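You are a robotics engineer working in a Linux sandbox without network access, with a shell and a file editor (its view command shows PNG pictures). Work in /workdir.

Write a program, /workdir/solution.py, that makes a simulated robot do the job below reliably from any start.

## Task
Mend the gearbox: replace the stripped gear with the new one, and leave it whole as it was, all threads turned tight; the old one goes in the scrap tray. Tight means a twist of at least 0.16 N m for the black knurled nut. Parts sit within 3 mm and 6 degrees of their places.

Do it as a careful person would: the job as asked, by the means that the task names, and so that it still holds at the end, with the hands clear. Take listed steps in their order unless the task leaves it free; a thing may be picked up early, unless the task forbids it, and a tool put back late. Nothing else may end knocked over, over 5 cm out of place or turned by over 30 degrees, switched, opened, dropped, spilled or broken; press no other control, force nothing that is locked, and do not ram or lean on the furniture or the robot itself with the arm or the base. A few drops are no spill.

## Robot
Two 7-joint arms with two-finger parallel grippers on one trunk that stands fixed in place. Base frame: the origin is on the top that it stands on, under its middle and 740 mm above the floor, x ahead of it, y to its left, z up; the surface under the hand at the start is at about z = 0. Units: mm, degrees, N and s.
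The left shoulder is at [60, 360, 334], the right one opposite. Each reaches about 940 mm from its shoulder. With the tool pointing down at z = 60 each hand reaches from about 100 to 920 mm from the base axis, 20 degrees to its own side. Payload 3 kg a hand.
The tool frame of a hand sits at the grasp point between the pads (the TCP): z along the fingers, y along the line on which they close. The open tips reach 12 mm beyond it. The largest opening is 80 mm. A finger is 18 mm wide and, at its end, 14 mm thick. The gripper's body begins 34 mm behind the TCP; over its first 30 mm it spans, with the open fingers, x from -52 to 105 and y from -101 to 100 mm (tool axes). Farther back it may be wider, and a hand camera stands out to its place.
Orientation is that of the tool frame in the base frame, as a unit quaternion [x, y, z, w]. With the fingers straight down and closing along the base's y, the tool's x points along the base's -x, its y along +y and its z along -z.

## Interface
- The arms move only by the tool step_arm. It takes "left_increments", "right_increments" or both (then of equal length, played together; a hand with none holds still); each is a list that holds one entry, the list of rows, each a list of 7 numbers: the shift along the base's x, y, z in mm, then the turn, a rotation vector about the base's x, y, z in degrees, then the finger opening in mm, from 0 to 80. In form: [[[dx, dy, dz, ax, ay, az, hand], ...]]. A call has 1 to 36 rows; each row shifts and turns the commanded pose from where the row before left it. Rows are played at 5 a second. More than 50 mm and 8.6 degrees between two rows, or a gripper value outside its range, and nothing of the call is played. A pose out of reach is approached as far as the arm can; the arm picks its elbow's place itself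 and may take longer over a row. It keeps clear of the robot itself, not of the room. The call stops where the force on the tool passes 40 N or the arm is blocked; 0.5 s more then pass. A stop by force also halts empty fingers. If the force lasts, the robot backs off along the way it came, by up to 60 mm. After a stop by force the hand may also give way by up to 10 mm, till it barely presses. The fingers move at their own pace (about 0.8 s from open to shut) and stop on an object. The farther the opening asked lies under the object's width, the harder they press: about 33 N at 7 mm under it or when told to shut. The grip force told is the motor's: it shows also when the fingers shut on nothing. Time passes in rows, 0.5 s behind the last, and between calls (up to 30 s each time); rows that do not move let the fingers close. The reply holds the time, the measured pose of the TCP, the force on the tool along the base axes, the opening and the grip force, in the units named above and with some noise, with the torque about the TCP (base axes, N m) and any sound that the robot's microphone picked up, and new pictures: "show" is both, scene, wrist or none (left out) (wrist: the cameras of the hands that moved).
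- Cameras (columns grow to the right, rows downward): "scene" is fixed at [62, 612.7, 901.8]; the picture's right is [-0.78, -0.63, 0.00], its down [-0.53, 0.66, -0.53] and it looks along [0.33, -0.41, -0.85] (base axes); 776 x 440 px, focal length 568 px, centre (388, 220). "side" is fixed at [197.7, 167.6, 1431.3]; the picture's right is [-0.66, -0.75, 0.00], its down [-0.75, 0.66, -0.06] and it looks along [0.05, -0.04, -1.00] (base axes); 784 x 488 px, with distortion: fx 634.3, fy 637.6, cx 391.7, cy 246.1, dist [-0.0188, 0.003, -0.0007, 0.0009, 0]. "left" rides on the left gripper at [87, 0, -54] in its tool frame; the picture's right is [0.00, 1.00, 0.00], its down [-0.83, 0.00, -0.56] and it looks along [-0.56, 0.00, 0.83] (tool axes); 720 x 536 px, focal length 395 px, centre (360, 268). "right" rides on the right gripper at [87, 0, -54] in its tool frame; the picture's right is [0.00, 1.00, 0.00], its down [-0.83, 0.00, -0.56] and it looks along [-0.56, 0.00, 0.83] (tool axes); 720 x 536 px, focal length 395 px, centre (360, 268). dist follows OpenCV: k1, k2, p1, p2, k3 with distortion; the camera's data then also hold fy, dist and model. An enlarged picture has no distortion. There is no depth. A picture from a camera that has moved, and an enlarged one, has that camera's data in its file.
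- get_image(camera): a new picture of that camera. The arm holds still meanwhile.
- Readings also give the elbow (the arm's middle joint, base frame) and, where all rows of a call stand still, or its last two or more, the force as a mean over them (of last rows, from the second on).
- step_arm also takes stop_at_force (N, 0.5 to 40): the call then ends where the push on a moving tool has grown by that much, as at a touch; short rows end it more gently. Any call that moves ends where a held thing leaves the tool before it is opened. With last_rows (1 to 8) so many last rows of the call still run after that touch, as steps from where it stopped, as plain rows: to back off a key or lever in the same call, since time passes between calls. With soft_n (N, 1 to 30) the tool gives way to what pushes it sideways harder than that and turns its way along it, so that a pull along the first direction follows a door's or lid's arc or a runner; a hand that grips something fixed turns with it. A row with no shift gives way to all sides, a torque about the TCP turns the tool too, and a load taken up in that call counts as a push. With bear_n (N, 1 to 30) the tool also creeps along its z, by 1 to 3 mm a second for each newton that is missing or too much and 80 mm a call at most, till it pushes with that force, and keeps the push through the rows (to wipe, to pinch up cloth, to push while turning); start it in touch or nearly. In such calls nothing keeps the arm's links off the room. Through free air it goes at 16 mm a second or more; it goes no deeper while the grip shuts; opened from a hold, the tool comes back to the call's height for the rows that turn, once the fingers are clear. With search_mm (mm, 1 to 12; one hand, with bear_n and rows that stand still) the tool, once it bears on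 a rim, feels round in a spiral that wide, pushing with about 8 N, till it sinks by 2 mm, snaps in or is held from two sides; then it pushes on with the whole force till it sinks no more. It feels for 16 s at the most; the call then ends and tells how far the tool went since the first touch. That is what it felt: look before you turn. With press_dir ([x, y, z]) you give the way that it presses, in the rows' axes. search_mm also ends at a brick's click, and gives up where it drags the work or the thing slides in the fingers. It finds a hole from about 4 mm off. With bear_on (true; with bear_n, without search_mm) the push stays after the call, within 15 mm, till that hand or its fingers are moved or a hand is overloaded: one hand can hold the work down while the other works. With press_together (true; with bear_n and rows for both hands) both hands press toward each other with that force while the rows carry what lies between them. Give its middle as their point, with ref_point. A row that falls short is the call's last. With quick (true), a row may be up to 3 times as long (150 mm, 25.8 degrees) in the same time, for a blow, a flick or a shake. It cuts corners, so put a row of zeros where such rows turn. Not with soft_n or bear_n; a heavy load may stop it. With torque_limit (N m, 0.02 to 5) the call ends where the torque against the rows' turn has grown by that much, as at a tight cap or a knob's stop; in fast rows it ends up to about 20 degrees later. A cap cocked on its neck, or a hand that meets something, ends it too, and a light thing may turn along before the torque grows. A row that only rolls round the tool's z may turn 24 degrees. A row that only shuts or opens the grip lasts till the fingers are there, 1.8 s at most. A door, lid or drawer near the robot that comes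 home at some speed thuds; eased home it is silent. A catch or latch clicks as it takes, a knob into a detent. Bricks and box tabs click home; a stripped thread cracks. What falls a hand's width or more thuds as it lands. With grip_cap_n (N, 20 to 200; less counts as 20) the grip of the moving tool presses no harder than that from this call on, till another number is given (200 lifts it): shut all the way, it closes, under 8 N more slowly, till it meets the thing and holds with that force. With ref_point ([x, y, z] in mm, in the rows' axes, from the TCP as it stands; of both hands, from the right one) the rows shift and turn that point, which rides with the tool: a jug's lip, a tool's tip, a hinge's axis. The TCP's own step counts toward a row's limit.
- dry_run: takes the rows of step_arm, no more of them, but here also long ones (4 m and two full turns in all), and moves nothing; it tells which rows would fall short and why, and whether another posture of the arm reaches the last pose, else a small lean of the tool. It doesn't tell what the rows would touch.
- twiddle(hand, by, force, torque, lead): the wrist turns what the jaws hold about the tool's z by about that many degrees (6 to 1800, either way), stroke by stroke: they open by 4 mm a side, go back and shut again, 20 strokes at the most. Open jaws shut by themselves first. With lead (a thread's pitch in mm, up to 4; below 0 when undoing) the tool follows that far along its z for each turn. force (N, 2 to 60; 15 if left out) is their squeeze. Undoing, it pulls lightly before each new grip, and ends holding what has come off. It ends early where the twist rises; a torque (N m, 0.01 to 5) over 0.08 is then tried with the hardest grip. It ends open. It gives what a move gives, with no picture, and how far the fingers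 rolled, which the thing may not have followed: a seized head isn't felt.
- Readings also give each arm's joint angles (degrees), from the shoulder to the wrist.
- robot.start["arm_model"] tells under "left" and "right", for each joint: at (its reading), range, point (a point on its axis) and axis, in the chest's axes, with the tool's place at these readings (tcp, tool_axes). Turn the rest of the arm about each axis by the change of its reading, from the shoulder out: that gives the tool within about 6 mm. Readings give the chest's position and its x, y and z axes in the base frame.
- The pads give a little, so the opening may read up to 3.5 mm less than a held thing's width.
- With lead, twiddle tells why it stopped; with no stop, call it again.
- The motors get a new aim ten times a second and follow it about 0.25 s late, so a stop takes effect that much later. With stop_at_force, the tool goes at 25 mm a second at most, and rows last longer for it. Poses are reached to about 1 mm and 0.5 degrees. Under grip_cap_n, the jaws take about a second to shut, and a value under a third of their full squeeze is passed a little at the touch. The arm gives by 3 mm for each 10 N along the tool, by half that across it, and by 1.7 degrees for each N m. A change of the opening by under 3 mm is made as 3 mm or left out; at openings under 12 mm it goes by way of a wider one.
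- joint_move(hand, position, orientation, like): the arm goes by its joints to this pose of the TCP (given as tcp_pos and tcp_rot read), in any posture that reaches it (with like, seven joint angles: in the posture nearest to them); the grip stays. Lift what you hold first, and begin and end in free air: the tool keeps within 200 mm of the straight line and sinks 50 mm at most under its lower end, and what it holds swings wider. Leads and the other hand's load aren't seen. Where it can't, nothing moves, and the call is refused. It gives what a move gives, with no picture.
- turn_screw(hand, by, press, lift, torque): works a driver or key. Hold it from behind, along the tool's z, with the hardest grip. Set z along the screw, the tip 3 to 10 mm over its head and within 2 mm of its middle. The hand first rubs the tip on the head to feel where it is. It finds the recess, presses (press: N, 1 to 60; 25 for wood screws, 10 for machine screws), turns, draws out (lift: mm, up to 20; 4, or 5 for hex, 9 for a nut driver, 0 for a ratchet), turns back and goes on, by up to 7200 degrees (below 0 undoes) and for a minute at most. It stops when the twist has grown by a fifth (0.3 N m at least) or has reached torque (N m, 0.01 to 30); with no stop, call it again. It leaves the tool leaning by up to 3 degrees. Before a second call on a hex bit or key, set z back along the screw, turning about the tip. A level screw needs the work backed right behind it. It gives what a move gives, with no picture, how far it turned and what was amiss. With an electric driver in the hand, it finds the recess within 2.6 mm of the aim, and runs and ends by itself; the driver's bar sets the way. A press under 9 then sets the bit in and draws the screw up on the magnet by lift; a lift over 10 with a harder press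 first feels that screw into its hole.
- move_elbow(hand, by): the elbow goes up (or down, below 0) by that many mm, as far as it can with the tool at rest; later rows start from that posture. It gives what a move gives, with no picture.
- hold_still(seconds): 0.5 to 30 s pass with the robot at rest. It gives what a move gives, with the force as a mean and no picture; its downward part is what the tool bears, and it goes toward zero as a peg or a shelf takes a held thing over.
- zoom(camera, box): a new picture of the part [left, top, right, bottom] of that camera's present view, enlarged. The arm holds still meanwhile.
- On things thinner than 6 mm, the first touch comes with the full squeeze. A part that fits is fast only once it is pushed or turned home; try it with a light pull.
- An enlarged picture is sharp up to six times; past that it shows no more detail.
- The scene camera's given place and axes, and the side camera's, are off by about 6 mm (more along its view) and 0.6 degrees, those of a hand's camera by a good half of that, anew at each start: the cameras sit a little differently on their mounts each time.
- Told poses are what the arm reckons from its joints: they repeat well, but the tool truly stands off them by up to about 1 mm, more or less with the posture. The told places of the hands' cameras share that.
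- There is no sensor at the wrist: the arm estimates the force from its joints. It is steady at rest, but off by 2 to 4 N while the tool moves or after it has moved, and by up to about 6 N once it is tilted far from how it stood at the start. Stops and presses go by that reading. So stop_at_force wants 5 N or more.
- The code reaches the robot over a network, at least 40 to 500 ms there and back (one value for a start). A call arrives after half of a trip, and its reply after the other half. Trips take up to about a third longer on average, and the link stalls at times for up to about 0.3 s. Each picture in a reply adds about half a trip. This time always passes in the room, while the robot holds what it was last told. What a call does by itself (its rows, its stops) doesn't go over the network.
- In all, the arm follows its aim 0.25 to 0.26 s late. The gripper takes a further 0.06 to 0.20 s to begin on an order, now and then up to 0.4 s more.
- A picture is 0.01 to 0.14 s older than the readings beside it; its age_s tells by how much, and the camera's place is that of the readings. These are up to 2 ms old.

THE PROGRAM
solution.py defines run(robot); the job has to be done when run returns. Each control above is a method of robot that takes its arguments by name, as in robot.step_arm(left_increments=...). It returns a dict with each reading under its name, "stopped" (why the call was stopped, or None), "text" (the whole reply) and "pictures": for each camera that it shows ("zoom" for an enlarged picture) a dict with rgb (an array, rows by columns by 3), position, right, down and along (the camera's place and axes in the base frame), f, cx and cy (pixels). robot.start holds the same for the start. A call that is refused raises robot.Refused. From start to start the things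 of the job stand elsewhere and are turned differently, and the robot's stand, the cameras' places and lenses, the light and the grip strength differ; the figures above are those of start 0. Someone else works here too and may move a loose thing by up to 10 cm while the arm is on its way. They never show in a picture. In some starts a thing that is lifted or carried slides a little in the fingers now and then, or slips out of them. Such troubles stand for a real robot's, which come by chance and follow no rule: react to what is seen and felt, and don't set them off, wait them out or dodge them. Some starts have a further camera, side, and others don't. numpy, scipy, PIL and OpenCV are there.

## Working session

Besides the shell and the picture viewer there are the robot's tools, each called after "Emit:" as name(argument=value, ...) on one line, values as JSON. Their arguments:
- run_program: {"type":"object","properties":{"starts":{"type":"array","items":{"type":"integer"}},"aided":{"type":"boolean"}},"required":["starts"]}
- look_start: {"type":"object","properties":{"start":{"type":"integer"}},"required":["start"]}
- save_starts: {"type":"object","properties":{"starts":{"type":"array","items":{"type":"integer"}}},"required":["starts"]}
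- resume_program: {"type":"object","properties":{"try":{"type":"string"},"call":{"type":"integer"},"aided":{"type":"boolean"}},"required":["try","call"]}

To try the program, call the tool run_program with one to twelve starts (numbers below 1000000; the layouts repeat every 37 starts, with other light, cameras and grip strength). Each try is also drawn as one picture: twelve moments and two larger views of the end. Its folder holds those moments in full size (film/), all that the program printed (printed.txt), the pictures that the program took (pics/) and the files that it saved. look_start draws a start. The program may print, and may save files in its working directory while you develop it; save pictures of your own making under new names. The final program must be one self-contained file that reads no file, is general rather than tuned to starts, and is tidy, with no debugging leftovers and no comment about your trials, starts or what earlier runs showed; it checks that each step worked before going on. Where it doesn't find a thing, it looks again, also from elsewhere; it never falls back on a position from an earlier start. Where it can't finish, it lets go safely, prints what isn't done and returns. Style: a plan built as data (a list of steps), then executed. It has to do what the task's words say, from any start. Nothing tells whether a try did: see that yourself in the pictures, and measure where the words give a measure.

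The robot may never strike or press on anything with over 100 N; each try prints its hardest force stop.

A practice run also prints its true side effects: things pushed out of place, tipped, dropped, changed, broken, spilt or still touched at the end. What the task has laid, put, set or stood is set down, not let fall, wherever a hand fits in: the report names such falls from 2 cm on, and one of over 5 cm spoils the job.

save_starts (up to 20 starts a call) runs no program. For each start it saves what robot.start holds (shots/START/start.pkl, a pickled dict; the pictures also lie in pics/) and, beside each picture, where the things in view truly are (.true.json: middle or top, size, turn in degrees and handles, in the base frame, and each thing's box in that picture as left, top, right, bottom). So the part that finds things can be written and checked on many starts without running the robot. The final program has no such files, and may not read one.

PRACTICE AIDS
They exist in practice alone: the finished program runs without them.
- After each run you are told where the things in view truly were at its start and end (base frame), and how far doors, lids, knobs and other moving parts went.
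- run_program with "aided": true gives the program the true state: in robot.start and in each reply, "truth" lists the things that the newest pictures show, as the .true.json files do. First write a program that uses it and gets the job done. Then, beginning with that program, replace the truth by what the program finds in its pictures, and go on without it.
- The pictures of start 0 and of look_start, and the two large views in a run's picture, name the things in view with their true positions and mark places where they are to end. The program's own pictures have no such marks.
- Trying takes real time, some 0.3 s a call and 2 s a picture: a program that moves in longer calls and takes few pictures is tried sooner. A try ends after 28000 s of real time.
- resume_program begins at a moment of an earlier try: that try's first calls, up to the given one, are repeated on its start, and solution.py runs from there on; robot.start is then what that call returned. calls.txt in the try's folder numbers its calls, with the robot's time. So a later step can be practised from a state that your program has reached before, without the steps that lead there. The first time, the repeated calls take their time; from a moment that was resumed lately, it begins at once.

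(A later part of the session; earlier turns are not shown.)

Emit:
run_program(starts=[37,39,40,42,43,44,45,47,48,49,51,52], aided=true)

```text
start 37: the program ran to its end; ended at 16 s after 10 calls; force stops 0; side effects: none; picture: runs/026_start37/film.png
truly, at the start (base frame, mm): gearbox frame middle [377.0, 104.0, 72.0], turned -70.0 degrees; blue gear middle [361.0, 146.0, 85.0], turned -70.0 degrees; new gear middle [242.0, 415.0, 21.0], turned -9.0 degrees; green gear middle [382.0, 90.0, 103.0], turned -70.0 degrees; yellow output gear middle [392.0, 62.0, 119.0], turned -70.0 degrees; clear gear cover middle [377.0, 104.0, 120.0], turned -70.0 degrees; black knurled nut middle [349.0, 182.0, 132.0], turned -70.0 degrees; black knurled nut middle [405.0, 26.0, 132.0], turned -70.0 degrees; stripped gear middle [372.0, 118.0, 94.0], turned -70.0 degrees; scrap top [416.0, -145.0, 16.0], turned -90.0 degrees; gearbox repair leaflet middle [618.0, 189.0, 133.0], turned -89.0 degrees; teal t-shirt middle [322.0, 627.0, 45.0], its own corners (two of the hem, then the upper outer ends) [[333.0, 622.0, 55.0], [339.0, 712.0, 1.0], [343.0, 644.0, 1.0], [203.0, 666.0, 1.0]], the middle of its top edge [288.0, 643.0, 4.0], 13% lying open; scrap tray middle [416.0, -145.0, 25.0], turned -90.0 degrees; gearbox repair kit board middle [350.0, 150.0, 6.0], turned -90.0 degrees
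truly, at the end (base frame, mm): gearbox frame middle [377.0, 104.0, 72.0], turned -70.0 degrees; blue gear middle [361.0, 146.0, 85.0], turned -70.0 degrees; new gear middle [242.0, 415.0, 21.0], turned -9.0 degrees; green gear middle [382.0, 90.0, 103.0], turned -70.0 degrees; yellow output gear middle [392.0, 62.0, 119.0], turned -70.0 degrees; clear gear cover middle [377.0, 104.0, 120.0], turned -70.0 degrees; black knurled nut middle [349.0, 182.0, 132.0], turned -70.0 degrees; black knurled nut middle [405.0, 26.0, 132.0], turned -70.0 degrees; stripped gear middle [372.0, 118.0, 94.0], turned -70.0 degrees; scrap top [416.0, -145.0, 16.0], turned -90.0 degrees; teal t-shirt middle [322.0, 627.0, 45.0], its own corners (two of the hem, then the upper outer ends) [[333.0, 622.0, 55.0], [339.0, 712.0, 1.0], [343.0, 644.0, 1.0], [203.0, 666.0, 1.0]], the middle of its top edge [288.0, 643.0, 4.0], 13% lying open
4 t9 find: the right arm was held up on its way
5 t10 find: the right arm was held up on its way
6 t12 find: the right arm was held up on its way
7 t13 find: the right arm was held up on its way
8 t14 find: the right arm was held up on its way
9 t15 find: the right arm was held up on its way
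Stopped: the right arm was held up on its way. Not done: bring within reach the new gear; unscrew the nut at the output end; put aside the nut at the output end; unscrew the nut at the motor's end; put aside the nut at the motor's end; put aside the cover; put aside the yellow gear; put aside the green gear; discard the stripped gear; fit the new gear; fit the green gear; fit the yellow gear; fit the cover; fit the nut at the motor's end; tighten the nut at the motor's end; fit the nut at the output end; tighten the nut at the output end; inspect.
10 t16 withdraw: the right arm was held up on its way
The hands aren't clear: the right arm was held up on its way.
real 24 s

start 39: the program ran to its end; ended at 15 s after 10 calls; force stops 0; side effects: none; picture: runs/026_start39/film.png
truly, at the start (base frame, mm): gearbox frame middle [353.0, 57.0, 72.0], turned -51.0 degrees; blue gear middle [325.0, 92.0, 85.0], turned -51.0 degrees; new gear middle [249.0, 271.0, 21.0], turned -155.0 degrees; green gear middle [363.0, 45.0, 103.0], turned -51.0 degrees; yellow output gear middle [381.0, 22.0, 119.0], turned -51.0 degrees; clear gear cover middle [353.0, 57.0, 120.0], turned -51.0 degrees; black knurled nut middle [301.0, 121.0, 132.0], turned -51.0 degrees; black knurled nut middle [405.0, -7.0, 132.0], turned -51.0 degrees; stripped gear middle [344.0, 69.0, 94.0], turned -51.0 degrees; scrap top [415.0, -181.0, 16.0], turned -87.0 degrees; scrap tray middle [415.0, -181.0, 25.0], turned -87.0 degrees; gearbox repair leaflet middle [615.0, 151.0, 133.0], turned -91.0 degrees; yellow cloth middle [310.0, -348.0, 20.0], its own corners [[201.0, -310.0, 1.0], [306.0, -362.0, 1.0], [354.0, -429.0, 1.0], [317.0, -285.0, 1.0]], 20% lying open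; gearbox repair kit board middle [335.0, 110.0, 6.0], turned -87.0 degrees
truly, at the end (base frame, mm): gearbox frame middle [353.0, 57.0, 72.0], turned -51.0 degrees; blue gear middle [325.0, 92.0, 85.0], turned -51.0 degrees; new gear middle [249.0, 271.0, 21.0], turned -155.0 degrees; green gear middle [363.0, 45.0, 103.0], turned -51.0 degrees; yellow output gear middle [381.0, 22.0, 119.0], turned -51.0 degrees; clear gear cover middle [353.0, 57.0, 120.0], turned -51.0 degrees; black knurled nut middle [301.0, 121.0, 132.0], turned -51.0 degrees; black knurled nut middle [405.0, -7.0, 132.0], turned -51.0 degrees; stripped gear middle [344.0, 69.0, 94.0], turned -51.0 degrees; scrap top [415.0, -181.0, 16.0], turned -87.0 degrees; teal t-shirt middle [322.0, 627.0, 45.0], its own corners (two of the hem, then the upper outer ends) [[333.0, 622.0, 55.0], [339.0, 712.0, 1.0], [343.0, 644.0, 1.0], [203.0, 666.0, 1.0]], the middle of its top edge [288.0, 643.0, 4.0], 13% lying open
4 t10 find: the right arm was held up on its way
5 t10 find: the right arm was held up on its way
6 t11 find: the right arm was held up on its way
7 t12 find: the right arm was held up on its way
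8 t13 find: the right arm was held up on its way
9 t14 find: the right arm was held up on its way
Stopped: the right arm was held up on its way. Not done: bring within reach the new gear; unscrew the nut at the output end; put aside the nut at the output end; unscrew the nut at the motor's end; put aside the nut at the motor's end; put aside the cover; put aside the yellow gear; put aside the green gear; discard the stripped gear; fit the new gear; fit the green gear; fit the yellow gear; fit the cover; fit the nut at the motor's end; tighten the nut at the motor's end; fit the nut at the output end; tighten the nut at the output end; inspect.
10 t15 withdraw: the right arm was held up on its way
The hands aren't clear: the right arm was held up on its way.
real 24 s

start 40: the program ran to its end; ended at 1033 s after 550 calls; force stops 0; side effects: none; picture: runs/026_start40/film.png
truly, at the start (base frame, mm): gearbox frame middle [393.0, 172.0, 72.0], turned -88.0 degrees; blue gear middle [391.0, 217.0, 85.0], turned -88.0 degrees; new gear middle [236.0, -24.0, 21.0], turned -86.0 degrees; green gear middle [393.0, 157.0, 103.0], turned -88.0 degrees; yellow output gear middle [394.0, 127.0, 119.0], turned -88.0 degrees; clear gear cover middle [393.0, 172.0, 120.0], turned -88.0 degrees; black knurled nut middle [390.0, 255.0, 132.0], turned -88.0 degrees; black knurled nut middle [395.0, 89.0, 132.0], turned -88.0 degrees; stripped gear middle [392.0, 187.0, 94.0], turned -88.0 degrees; scrap top [375.0, -291.0, 16.0], turned -93.0 degrees; gearbox repair leaflet middle [609.0, 30.0, 133.0], turned -90.0 degrees; scrap tray middle [375.0, -291.0, 25.0], turned -93.0 degrees; teal t-shirt middle [323.0, 527.0, 45.0], its own corners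 (two of the hem, then the upper outer ends) [[333.0, 521.0, 55.0], [339.0, 612.0, 1.0], [344.0, 543.0, 1.0], [203.0, 565.0, 1.0]], the middle of its top edge [288.0, 543.0, 4.0], 13% lying open; gearbox repair kit board middle [325.0, 7.0, 6.0], turned -93.0 degrees
truly, at the end (base frame, mm): gearbox frame middle [393.0, 171.0, 72.0], turned -88.0 degrees; blue gear middle [392.0, 216.0, 85.0], turned -88.0 degrees; new gear middle [392.0, 187.0, 94.0], turned -89.0 degrees; green gear middle [393.0, 157.0, 103.0], turned -53.0 degrees; yellow output gear middle [394.0, 126.0, 119.0], turned -101.0 degrees; clear gear cover middle [393.0, 172.0, 120.0], turned -88.0 degrees; black knurled nut middle [390.0, 254.0, 132.0], turned -134.0 degrees; black knurled nut middle [395.0, 89.0, 132.0], turned 178.0 degrees; stripped gear middle [374.0, -288.0, 25.0], turned -132.0 degrees; scrap top [375.0, -291.0, 16.0], turned -93.0 degrees; teal t-shirt middle [323.0, 527.0, 45.0], its own corners (two of the hem, then the upper outer ends) [[333.0, 521.0, 55.0], [339.0, 612.0, 1.0], [344.0, 543.0, 1.0], [203.0, 565.0, 1.0]], the middle of its top edge [288.0, 543.0, 4.0], 13% lying open
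163 t338 draw_off: stopped in row 8 (right hand): the held thing left the tool; the comma
324 t646 close_on: the fingers missed the nut at the motor's end
422 t821 check_height: the nut at the motor's end doesn't sit right
The gearbox is mended and the stripped gear is in the tray.
real 2374 s

start 42: the program ran to its end; ended at 1147 s after 599 calls; force stops 1, the hardest at 40 N; side effects: none; picture: runs/026_start42/film.png
truly, at the start (base frame, mm): gearbox frame middle [326.0, -30.0, 72.0], turned -50.0 degrees; blue gear middle [297.0, 4.0, 85.0], turned -50.0 degrees; new gear middle [224.0, 288.0, 21.0], turned 151.0 degrees; green gear middle [336.0, -42.0, 103.0], turned -50.0 degrees; yellow output gear middle [355.0, -65.0, 119.0], turned -50.0 degrees; clear gear cover middle [326.0, -30.0, 120.0], turned -50.0 degrees; black knurled nut middle [272.0, 33.0, 132.0], turned -50.0 degrees; black knurled nut middle [380.0, -94.0, 132.0], turned -50.0 degrees; stripped gear middle [316.0, -19.0, 94.0], turned -50.0 degrees; scrap top [397.0, -248.0, 16.0], turned -89.0 degrees; gearbox repair leaflet middle [607.0, -5.0, 133.0], turned -90.0 degrees; scrap tray middle [397.0, -248.0, 25.0], turned -89.0 degrees
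truly, at the end (base frame, mm): gearbox frame middle [324.0, -33.0, 72.0], turned -50.0 degrees; blue gear middle [295.0, 2.0, 85.0], turned -50.0 degrees; new gear middle [314.0, -21.0, 94.0], turned 55.0 degrees; green gear middle [334.0, -44.0, 103.0], turned -46.0 degrees; yellow output gear middle [353.0, -68.0, 119.0], turned -42.0 degrees; clear gear cover middle [324.0, -32.0, 120.0], turned -50.0 degrees; black knurled nut middle [271.0, 31.0, 132.0], turned -114.0 degrees; black knurled nut middle [377.0, -96.0, 132.0], turned -93.0 degrees; stripped gear middle [397.0, -246.0, 25.0], turned -127.0 degrees; scrap top [397.0, -248.0, 16.0], turned -89.0 degrees; teal t-shirt middle [323.0, 527.0, 45.0], its own corners (two of the hem, then the upper outer ends) [[333.0, 521.0, 55.0], [339.0, 612.0, 1.0], [344.0, 543.0, 1.0], [203.0, 565.0, 1.0]], the middle of its top edge [288.0, 543.0, 4.0], 13% lying open
106 t217 set_down: stopped in row 30 (right hand): the held thing left the tool; the comm
268 t565 fit: the new gear slid in the fingers
274 t578 close_on: the fingers missed the new gear
568 t1108 check_height: stopped in row 14 (right hand): the force on the tool passed its limit
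The gearbox is mended and the stripped gear is in the tray.
real 2379 s

start 43: the program ran to its end; ended at 554 s after 231 calls; force stops 1, the hardest at 40 N; side effects: none; picture: runs/026_start43/film.png
truly, at the start (base frame, mm): gearbox frame middle [367.0, 56.0, 72.0], turned -81.0 degrees; blue gear middle [360.0, 101.0, 85.0], turned -81.0 degrees; new gear middle [253.0, 254.0, 21.0], turned 40.0 degrees; green gear middle [369.0, 42.0, 103.0], turned -81.0 degrees; yellow output gear middle [374.0, 12.0, 119.0], turned -81.0 degrees; clear gear cover middle [367.0, 56.0, 120.0], turned -81.0 degrees; black knurled nut middle [354.0, 138.0, 132.0], turned -81.0 degrees; black knurled nut middle [380.0, -26.0, 132.0], turned -81.0 degrees; stripped gear middle [365.0, 71.0, 94.0], turned -81.0 degrees; scrap top [418.0, -267.0, 16.0], turned -88.0 degrees; gearbox repair leaflet middle [609.0, 30.0, 133.0], turned -90.0 degrees; scrap tray middle [418.0, -267.0, 25.0], turned -88.0 degrees; gearbox repair kit board middle [344.0, 26.0, 6.0], turned -88.0 degrees
truly, at the end (base frame, mm): gearbox frame middle [366.0, 56.0, 72.0], turned -81.0 degrees; blue gear middle [359.0, 100.0, 85.0], turned -81.0 degrees; new gear middle [342.0, -130.0, 21.0], turned 11.0 degrees; green gear middle [241.0, 19.0, 21.0], turned -164.0 degrees; yellow output gear middle [260.0, -77.0, 27.0], turned -120.0 degrees; clear gear cover middle [370.0, 271.0, 16.0], turned -134.0 degrees; black knurled nut middle [442.0, 232.0, 20.0], turned 62.0 degrees; black knurled nut middle [430.0, -120.0, 20.0], turned -177.0 degrees; stripped gear middle [364.0, 71.0, 94.0], turned -81.0 degrees; scrap top [418.0, -267.0, 16.0], turned -88.0 degrees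; gearbox repair kit board middle [344.0, 26.0, 6.0], turned -88.0 degrees; gearbox repair leaflet middle [609.0, 30.0, 133.0], turned -90.0 degrees; scrap tray middle [418.0, -267.0, 25.0], turned -88.0 degrees; teal t-shirt middle [322.0, 527.0, 45.0], its own corners (two of the hem, then the upper outer ends) [[333.0, 522.0, 55.0], [339.0, 612.0, 1.0], [343.0, 544.0, 1.0], [203.0, 566.0, 1.0]], the middle of its top edge [288.0, 543.0, 4.0], 13% lying open
230 t551 release: stopped in row 1 (right hand): the force on the tool passed its limit 
],
       [ 1. , -0. ,  0. ]]), drop=array([0., 0., 0., 0., 0., 0., 0., 0., 0., 0., 0., 0., 0., 0., 0., 0., 0., 0., 0., 0., 0., 0., 0., 0., 0., 0., 0., 0., 0., 0., 0., 0., 0., 0., 0., 0., 0., 0., 0., 0., 0., 0., 0., 0., 0., 0., 0., 0.,
       0., 0., 0., 0., 0., 0., 0., 0., 0., 0., 0., 0., 0., 0., 0., 0., 0., 0., 0., 0., 0., 0., 0.])), half=(24.0, 24.0), height=18.0, period=36.0, hold=Hold(height=13.0, width=47.0, opening=62.0), leaning_hold=Hold(height=23.8, width=17.0, opening=34.0), hold_period=12.0, hold_phase=0.0, play=4.8), mix=(-0.3, 1.3, -1.0), seat_x=15.0, seat_z=94.0, pin_top=120.3)

real 1206 s

start 44: the program ran to its end; ended at 1120 s after 526 calls; force stops 0; side effects: none; picture: runs/026_start44/film.png
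truly, at the start (base frame, mm): gearbox frame middle [352.0, 38.0, 72.0], turned -114.0 degrees; blue gear middle [370.0, 79.0, 85.0], turned -114.0 degrees; new gear middle [236.0, 234.0, 21.0], turned -15.0 degrees; green gear middle [346.0, 24.0, 103.0], turned -114.0 degrees; yellow output gear middle [334.0, -3.0, 119.0], turned -114.0 degrees; clear gear cover middle [352.0, 38.0, 120.0], turned -114.0 degrees; black knurled nut middle [386.0, 114.0, 132.0], turned -114.0 degrees; black knurled nut middle [319.0, -38.0, 132.0], turned -114.0 degrees; stripped gear middle [358.0, 52.0, 94.0], turned -114.0 degrees; scrap top [420.0, -182.0, 16.0], turned -88.0 degrees; gearbox repair leaflet middle [616.0, 166.0, 133.0], turned -92.0 degrees; scrap tray middle [420.0, -182.0, 25.0], turned -88.0 degrees
truly, at the end (base frame, mm): gearbox frame middle [350.0, 36.0, 72.0], turned -114.0 degrees; blue gear middle [369.0, 77.0, 85.0], turned -114.0 degrees; new gear middle [356.0, 50.0, 94.0], turned -79.0 degrees; green gear middle [344.0, 23.0, 103.0], turned -115.0 degrees; yellow output gear middle [332.0, -5.0, 119.0], turned -138.0 degrees; clear gear cover middle [349.0, 36.0, 120.0], turned -114.0 degrees; black knurled nut middle [384.0, 112.0, 132.0], turned 60.0 degrees; black knurled nut middle [316.0, -39.0, 132.0], turned 61.0 degrees; stripped gear middle [418.0, -182.0, 25.0], turned -133.0 degrees; scrap top [420.0, -182.0, 16.0], turned -88.0 degrees; teal t-shirt middle [322.0, 627.0, 45.0], its own corners (two of the hem, then the upper outer ends) [[333.0, 622.0, 55.0], [339.0, 712.0, 1.0], [343.0, 644.0, 1.0], [203.0, 666.0, 1.0]], the middle of its top edge [288.0, 643.0, 4.0], 13% lying open
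The gearbox is mended and the stripped gear is in the tray.
526 t1120 withdraw: the right arm was held up on its way
The hands aren't clear: the right arm was held up on its way.
real 2442 s

start 45: the program ran to its end; ended at 1206 s after 587 calls; force stops 0; side effects: none; picture: runs/026_start45/film.png
truly, at the start (base frame, mm): gearbox frame middle [384.0, -78.0, 72.0], turned -87.0 degrees; blue gear middle [381.0, -33.0, 85.0], turned -87.0 degrees; new gear middle [265.0, 60.0, 21.0], turned -165.0 degrees; green gear middle [385.0, -92.0, 103.0], turned -87.0 degrees; yellow output gear middle [387.0, -122.0, 119.0], turned -87.0 degrees; clear gear cover middle [384.0, -77.0, 120.0], turned -87.0 degrees; black knurled nut middle [379.0, 5.0, 132.0], turned -87.0 degrees; black knurled nut middle [389.0, -160.0, 132.0], turned -87.0 degrees; stripped gear middle [383.0, -63.0, 94.0], turned -87.0 degrees; scrap top [399.0, -285.0, 16.0], turned -91.0 degrees; gearbox repair leaflet middle [611.0, 6.0, 133.0], turned -88.0 degrees; scrap tray middle [399.0, -285.0, 25.0], turned -91.0 degrees; yellow cloth middle [310.0, -498.0, 20.0], its own corners [[200.0, -460.0, 1.0], [305.0, -512.0, 1.0], [354.0, -579.0, 1.0], [317.0, -435.0, 1.0]], 20% lying open; gearbox repair kit board middle [339.0, 11.0, 6.0], turned -91.0 degrees
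truly, at the end (base frame, mm): gearbox frame middle [383.0, -77.0, 72.0], turned -87.0 degrees; blue gear middle [380.0, -32.0, 85.0], turned -88.0 degrees; new gear middle [382.0, -62.0, 94.0], turned -89.0 degrees; green gear middle [384.0, -92.0, 103.0], turned -83.0 degrees; yellow output gear middle [386.0, -122.0, 119.0], turned 78.0 degrees; clear gear cover middle [383.0, -77.0, 120.0], turned -87.0 degrees; black knurled nut middle [378.0, 6.0, 132.0], turned 119.0 degrees; black knurled nut middle [388.0, -160.0, 132.0], turned -154.0 degrees; stripped gear middle [401.0, -279.0, 25.0], turned -128.0 degrees; scrap top [399.0, -285.0, 16.0], turned -91.0 degrees; teal t-shirt middle [323.0, 477.0, 45.0], its own corners (two of the hem, then the upper outer ends) [[333.0, 471.0, 55.0], [339.0, 562.0, 1.0], [344.0, 493.0, 1.0], [203.0, 515.0, 1.0]], the middle of its top edge [288.0, 493.0, 4.0], 13% lying open
232 t527 close_on: the fingers missed the new gear
322 t692 fit: the yellow gear doesn't go on
331 t711 fit: the yellow gear slid in the fingers
358 t762 take: stopped in row 4 (left hand): the held thing left the tool; the comman
The gearbox is mended and the stripped gear is in the tray.
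real 2619 s

start 47: the program ran to its end; ended at 1280 s after 549 calls; force stops 0; side effects: none; picture: runs/026_start47/film.png
truly, at the start (base frame, mm): gearbox frame middle [273.0, 21.0, 72.0], turned -94.0 degrees; blue gear middle [276.0, 66.0, 85.0], turned -94.0 degrees; new gear middle [272.0, 178.0, 21.0], turned 33.0 degrees; green gear middle [272.0, 7.0, 103.0], turned -94.0 degrees; yellow output gear middle [269.0, -23.0, 119.0], turned -94.0 degrees; clear gear cover middle [273.0, 21.0, 120.0], turned -94.0 degrees; black knurled nut middle [279.0, 104.0, 132.0], turned -94.0 degrees; black knurled nut middle [266.0, -61.0, 132.0], turned -94.0 degrees; stripped gear middle [274.0, 36.0, 94.0], turned -94.0 degrees; scrap top [398.0, -254.0, 16.0], turned -89.0 degrees; gearbox repair leaflet middle [596.0, 81.0, 133.0], turned -89.0 degrees; scrap tray middle [398.0, -254.0, 25.0], turned -89.0 degrees; gearbox repair kit board middle [328.0, 40.0, 6.0], turned -89.0 degrees
truly, at the end (base frame, mm): gearbox frame middle [270.0, 18.0, 72.0], turned -95.0 degrees; blue gear middle [274.0, 63.0, 85.0], turned -95.0 degrees; new gear middle [271.0, 33.0, 94.0], turned -24.0 degrees; green gear middle [269.0, 3.0, 103.0], turned -95.0 degrees; yellow output gear middle [266.0, -27.0, 119.0], turned -95.0 degrees; clear gear cover middle [270.0, 18.0, 120.0], turned -95.0 degrees; black knurled nut middle [277.0, 101.0, 132.0], turned 35.0 degrees; black knurled nut middle [262.0, -65.0, 132.0], turned 172.0 degrees; stripped gear middle [396.0, -248.0, 25.0], turned 129.0 degrees; scrap top [398.0, -254.0, 16.0], turned -89.0 degrees; teal t-shirt middle [323.0, 527.0, 45.0], its own corners (two of the hem, then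 the upper outer ends) [[333.0, 521.0, 55.0], [339.0, 612.0, 1.0], [344.0, 543.0, 1.0], [203.0, 565.0, 1.0]], the middle of its top edge [288.0, 543.0, 4.0], 13% lying open
247 t616 close_on: the fingers missed the new gear
The gearbox is mended and the stripped gear is in the tray.
real 2555 s

start 48: the program ran to its end; ended at 1094 s after 562 calls; force stops 2, the hardest at 40 N; side effects: none; picture: runs/026_start48/film.png
truly, at the start (base frame, mm): gearbox frame middle [332.0, -61.0, 72.0], turned -61.0 degrees; blue gear middle [310.0, -22.0, 85.0], turned -61.0 degrees; new gear middle [226.0, 273.0, 21.0], turned 61.0 degrees; green gear middle [339.0, -75.0, 103.0], turned -61.0 degrees; yellow output gear middle [353.0, -101.0, 119.0], turned -61.0 degrees; clear gear cover middle [332.0, -61.0, 120.0], turned -61.0 degrees; black knurled nut middle [292.0, 11.0, 132.0], turned -61.0 degrees; black knurled nut middle [371.0, -134.0, 132.0], turned -61.0 degrees; stripped gear middle [325.0, -48.0, 94.0], turned -61.0 degrees; scrap top [412.0, -265.0, 16.0], turned -90.0 degrees; gearbox repair leaflet middle [609.0, 30.0, 133.0], turned -90.0 degrees; scrap tray middle [412.0, -265.0, 25.0], turned -90.0 degrees; yellow cloth middle [310.0, -448.0, 20.0], its own corners [[201.0, -410.0, 1.0], [306.0, -462.0, 1.0], [354.0, -529.0, 1.0], [317.0, -385.0, 1.0]], 20% lying open; gearbox repair kit board middle [347.0, 30.0, 6.0], turned -90.0 degrees
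truly, at the end (base frame, mm): gearbox frame middle [330.0, -60.0, 72.0], turned -62.0 degrees; blue gear middle [308.0, -20.0, 85.0], turned -62.0 degrees; new gear middle [322.0, -47.0, 94.0], turned 10.0 degrees; green gear middle [337.0, -73.0, 103.0], turned -26.0 degrees; yellow output gear middle [351.0, -100.0, 119.0], turned -62.0 degrees; clear gear cover middle [329.0, -60.0, 120.0], turned -62.0 degrees; black knurled nut middle [290.0, 13.0, 132.0], turned -153.0 degrees; black knurled nut middle [369.0, -133.0, 132.0], turned -144.0 degrees; stripped gear middle [412.0, -265.0, 25.0], turned -128.0 degrees; scrap top [412.0, -265.0, 16.0], turned -90.0 degrees; teal t-shirt middle [322.0, 527.0, 45.0], its own corners (two of the hem, then the upper outer ends) [[333.0, 522.0, 55.0], [339.0, 612.0, 1.0], [343.0, 544.0, 1.0], [203.0, 566.0, 1.0]], the middle of its top edge [288.0, 543.0, 4.0], 13% lying open
218 t471 set_down: stopped in row 8 (left hand): the force on the tool passed its limit a
221 t483 set_down: stopped in row 9 (left hand): the force on the tool passed its limit a
319 t677 take: stopped in row 4 (left hand): the held thing left the tool; the comman
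349 t728 fit: stopped in row 12 (left hand): the held thing left the tool; the comma
The gearbox is mended and the stripped gear is in the tray.
real 2348 s

start 49: the program ran to its end; ended at 1086 s after 543 calls; force stops 1, the hardest at 40 N; side effects: none; picture: runs/026_start49/film.png
truly, at the start (base frame, mm): gearbox frame middle [327.0, -66.0, 72.0], turned -55.0 degrees; blue gear middle [301.0, -29.0, 85.0], turned -55.0 degrees; new gear middle [257.0, 119.0, 21.0], turned -174.0 degrees; green gear middle [336.0, -78.0, 103.0], turned -55.0 degrees; yellow output gear middle [353.0, -103.0, 119.0], turned -55.0 degrees; clear gear cover middle [327.0, -66.0, 120.0], turned -55.0 degrees; black knurled nut middle [279.0, 2.0, 132.0], turned -55.0 degrees; black knurled nut middle [375.0, -134.0, 132.0], turned -55.0 degrees; stripped gear middle [319.0, -54.0, 94.0], turned -55.0 degrees; scrap top [415.0, -307.0, 16.0], turned -89.0 degrees; scrap tray middle [415.0, -307.0, 25.0], turned -89.0 degrees; gearbox repair leaflet middle [610.0, -10.0, 133.0], turned -89.0 degrees; yellow cloth middle [310.0, -498.0, 20.0], its own corners [[201.0, -460.0, 1.0], [306.0, -512.0, 1.0], [354.0, -579.0, 1.0], [317.0, -435.0, 1.0]], 20% lying open; gearbox repair kit board middle [342.0, -13.0, 6.0], turned -89.0 degrees
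truly, at the end (base frame, mm): gearbox frame middle [324.0, -60.0, 72.0], turned -57.0 degrees; blue gear middle [299.0, -22.0, 85.0], turned -57.0 degrees; new gear middle [315.0, -47.0, 94.0], turned -129.0 degrees; green gear middle [332.0, -72.0, 103.0], turned -57.0 degrees; yellow output gear middle [348.0, -98.0, 119.0], turned -59.0 degrees; clear gear cover middle [323.0, -60.0, 120.0], turned -57.0 degrees; black knurled nut middle [278.0, 10.0, 132.0], turned -139.0 degrees; black knurled nut middle [369.0, -129.0, 132.0], turned -127.0 degrees; stripped gear middle [413.0, -305.0, 25.0], turned -125.0 degrees; scrap top [415.0, -307.0, 16.0], turned -89.0 degrees; teal t-shirt middle [322.0, 477.0, 45.0], its own corners (two of the hem, then the upper outer ends) [[333.0, 472.0, 55.0], [339.0, 562.0, 1.0], [343.0, 494.0, 1.0], [203.0, 516.0, 1.0]], the middle of its top edge [288.0, 493.0, 4.0], 13% lying open
402 t844 check_height: stopped in row 15 (left hand): the force on the tool passed its limit 
The gearbox is mended and the stripped gear is in the tray.
real 2327 s

start 51: the program ran to its end; ended at 16 s after 10 calls; force stops 1, the hardest at 40 N; side effects: none; picture: runs/026_start51/film.png
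truly, at the start (base frame, mm): gearbox frame middle [330.0, 25.0, 72.0], turned -109.0 degrees; blue gear middle [345.0, 67.0, 85.0], turned -109.0 degrees; new gear middle [239.0, 353.0, 21.0], turned 61.0 degrees; green gear middle [325.0, 11.0, 103.0], turned -109.0 degrees; yellow output gear middle [315.0, -18.0, 119.0], turned -109.0 degrees; clear gear cover middle [330.0, 25.0, 120.0], turned -109.0 degrees; black knurled nut middle [358.0, 103.0, 132.0], turned -109.0 degrees; black knurled nut middle [303.0, -54.0, 132.0], turned -109.0 degrees; stripped gear middle [335.0, 39.0, 94.0], turned -109.0 degrees; scrap top [393.0, -166.0, 16.0], turned -90.0 degrees; gearbox repair leaflet middle [605.0, 176.0, 133.0], turned -91.0 degrees; scrap tray middle [393.0, -166.0, 25.0], turned -90.0 degrees; gearbox repair kit board middle [328.0, 129.0, 6.0], turned -90.0 degrees; yellow cloth middle [310.0, -348.0, 20.0], its own corners [[200.0, -310.0, 1.0], [305.0, -362.0, 1.0], [354.0, -429.0, 1.0], [317.0, -285.0, 1.0]], 20% lying open
truly, at the end (base frame, mm): gearbox frame middle [330.0, 25.0, 72.0], turned -109.0 degrees; blue gear middle [345.0, 67.0, 85.0], turned -109.0 degrees; new gear middle [239.0, 353.0, 21.0], turned 61.0 degrees; green gear middle [325.0, 11.0, 103.0], turned -109.0 degrees; yellow output gear middle [315.0, -18.0, 119.0], turned -109.0 degrees; clear gear cover middle [330.0, 25.0, 120.0], turned -109.0 degrees; black knurled nut middle [358.0, 103.0, 132.0], turned -109.0 degrees; black knurled nut middle [303.0, -54.0, 132.0], turned -109.0 degrees; stripped gear middle [335.0, 39.0, 94.0], turned -109.0 degrees; scrap top [393.0, -166.0, 16.0], turned -90.0 degrees; teal t-shirt middle [323.0, 627.0, 45.0], its own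 corners (two of the hem, then the upper outer ends) [[333.0, 621.0, 55.0], [339.0, 712.0, 1.0], [344.0, 643.0, 1.0], [203.0, 665.0, 1.0]], the middle of its top edge [288.0, 643.0, 4.0], 13% lying open
4 t10 find: the right arm was held up on its way
5 t11 find: the right arm was held up on its way
6 t12 find: the right arm was held up on its way
7 t13 find: the right arm was held up on its way
8 t14 find: the right arm was held up on its way
9 t15 find: the right arm was held up on its way
Stopped: the right arm was held up on its way. Not done: bring within reach the new gear; unscrew the nut at the output end; put aside the nut at the output end; unscrew the nut at the motor's end; put aside the nut at the motor's end; put aside the cover; put aside the yellow gear; put aside the green gear; discard the stripped gear; fit the new gear; fit the green gear; fit the yellow gear; fit the cover; fit the nut at the motor's end; tighten the nut at the motor's end; fit the nut at the output end; tighten the nut at the output end; inspect.
10 t16 withdraw: the right arm was held up on its way
The hands aren't clear: the right arm was held up on its way.
real 21 s

start 52: the program ran to its end; ended at 997 s after 517 calls; force stops 0; side effects: none; picture: runs/026_start52/film.png
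truly, at the start (base frame, mm): gearbox frame middle [366.0, 34.0, 72.0], turned -98.0 degrees; blue gear middle [372.0, 79.0, 85.0], turned -98.0 degrees; new gear middle [225.0, 226.0, 21.0], turned -35.0 degrees; green gear middle [364.0, 19.0, 103.0], turned -98.0 degrees; yellow output gear middle [360.0, -11.0, 119.0], turned -98.0 degrees; clear gear cover middle [366.0, 34.0, 120.0], turned -98.0 degrees; black knurled nut middle [377.0, 116.0, 132.0], turned -98.0 degrees; black knurled nut middle [355.0, -48.0, 132.0], turned -98.0 degrees; stripped gear middle [368.0, 49.0, 94.0], turned -98.0 degrees; scrap top [409.0, -273.0, 16.0], turned -90.0 degrees; gearbox repair leaflet middle [620.0, 20.0, 133.0], turned -89.0 degrees; scrap tray middle [409.0, -273.0, 25.0], turned -90.0 degrees
truly, at the end (base frame, mm): gearbox frame middle [365.0, 32.0, 72.0], turned -98.0 degrees; blue gear middle [371.0, 76.0, 85.0], turned -98.0 degrees; new gear middle [367.0, 46.0, 94.0], turned -98.0 degrees; green gear middle [363.0, 17.0, 103.0], turned -98.0 degrees; yellow output gear middle [358.0, -13.0, 119.0], turned -110.0 degrees; clear gear cover middle [365.0, 32.0, 120.0], turned -98.0 degrees; black knurled nut middle [377.0, 114.0, 132.0], turned 76.0 degrees; black knurled nut middle [353.0, -50.0, 132.0], turned 75.0 degrees; stripped gear middle [407.0, -275.0, 25.0], turned -127.0 degrees; scrap top [409.0, -272.0, 16.0], turned -90.0 degrees; teal t-shirt middle [323.0, 527.0, 45.0], its own corners (two of the hem, then the upper outer ends) [[333.0, 521.0, 55.0], [339.0, 612.0, 1.0], [344.0, 543.0, 1.0], [203.0, 565.0, 1.0]], the middle of its top edge [288.0, 543.0, 4.0], 13% lying open
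The gearbox is mended and the stripped gear is in the tray.
real 2075 s
```

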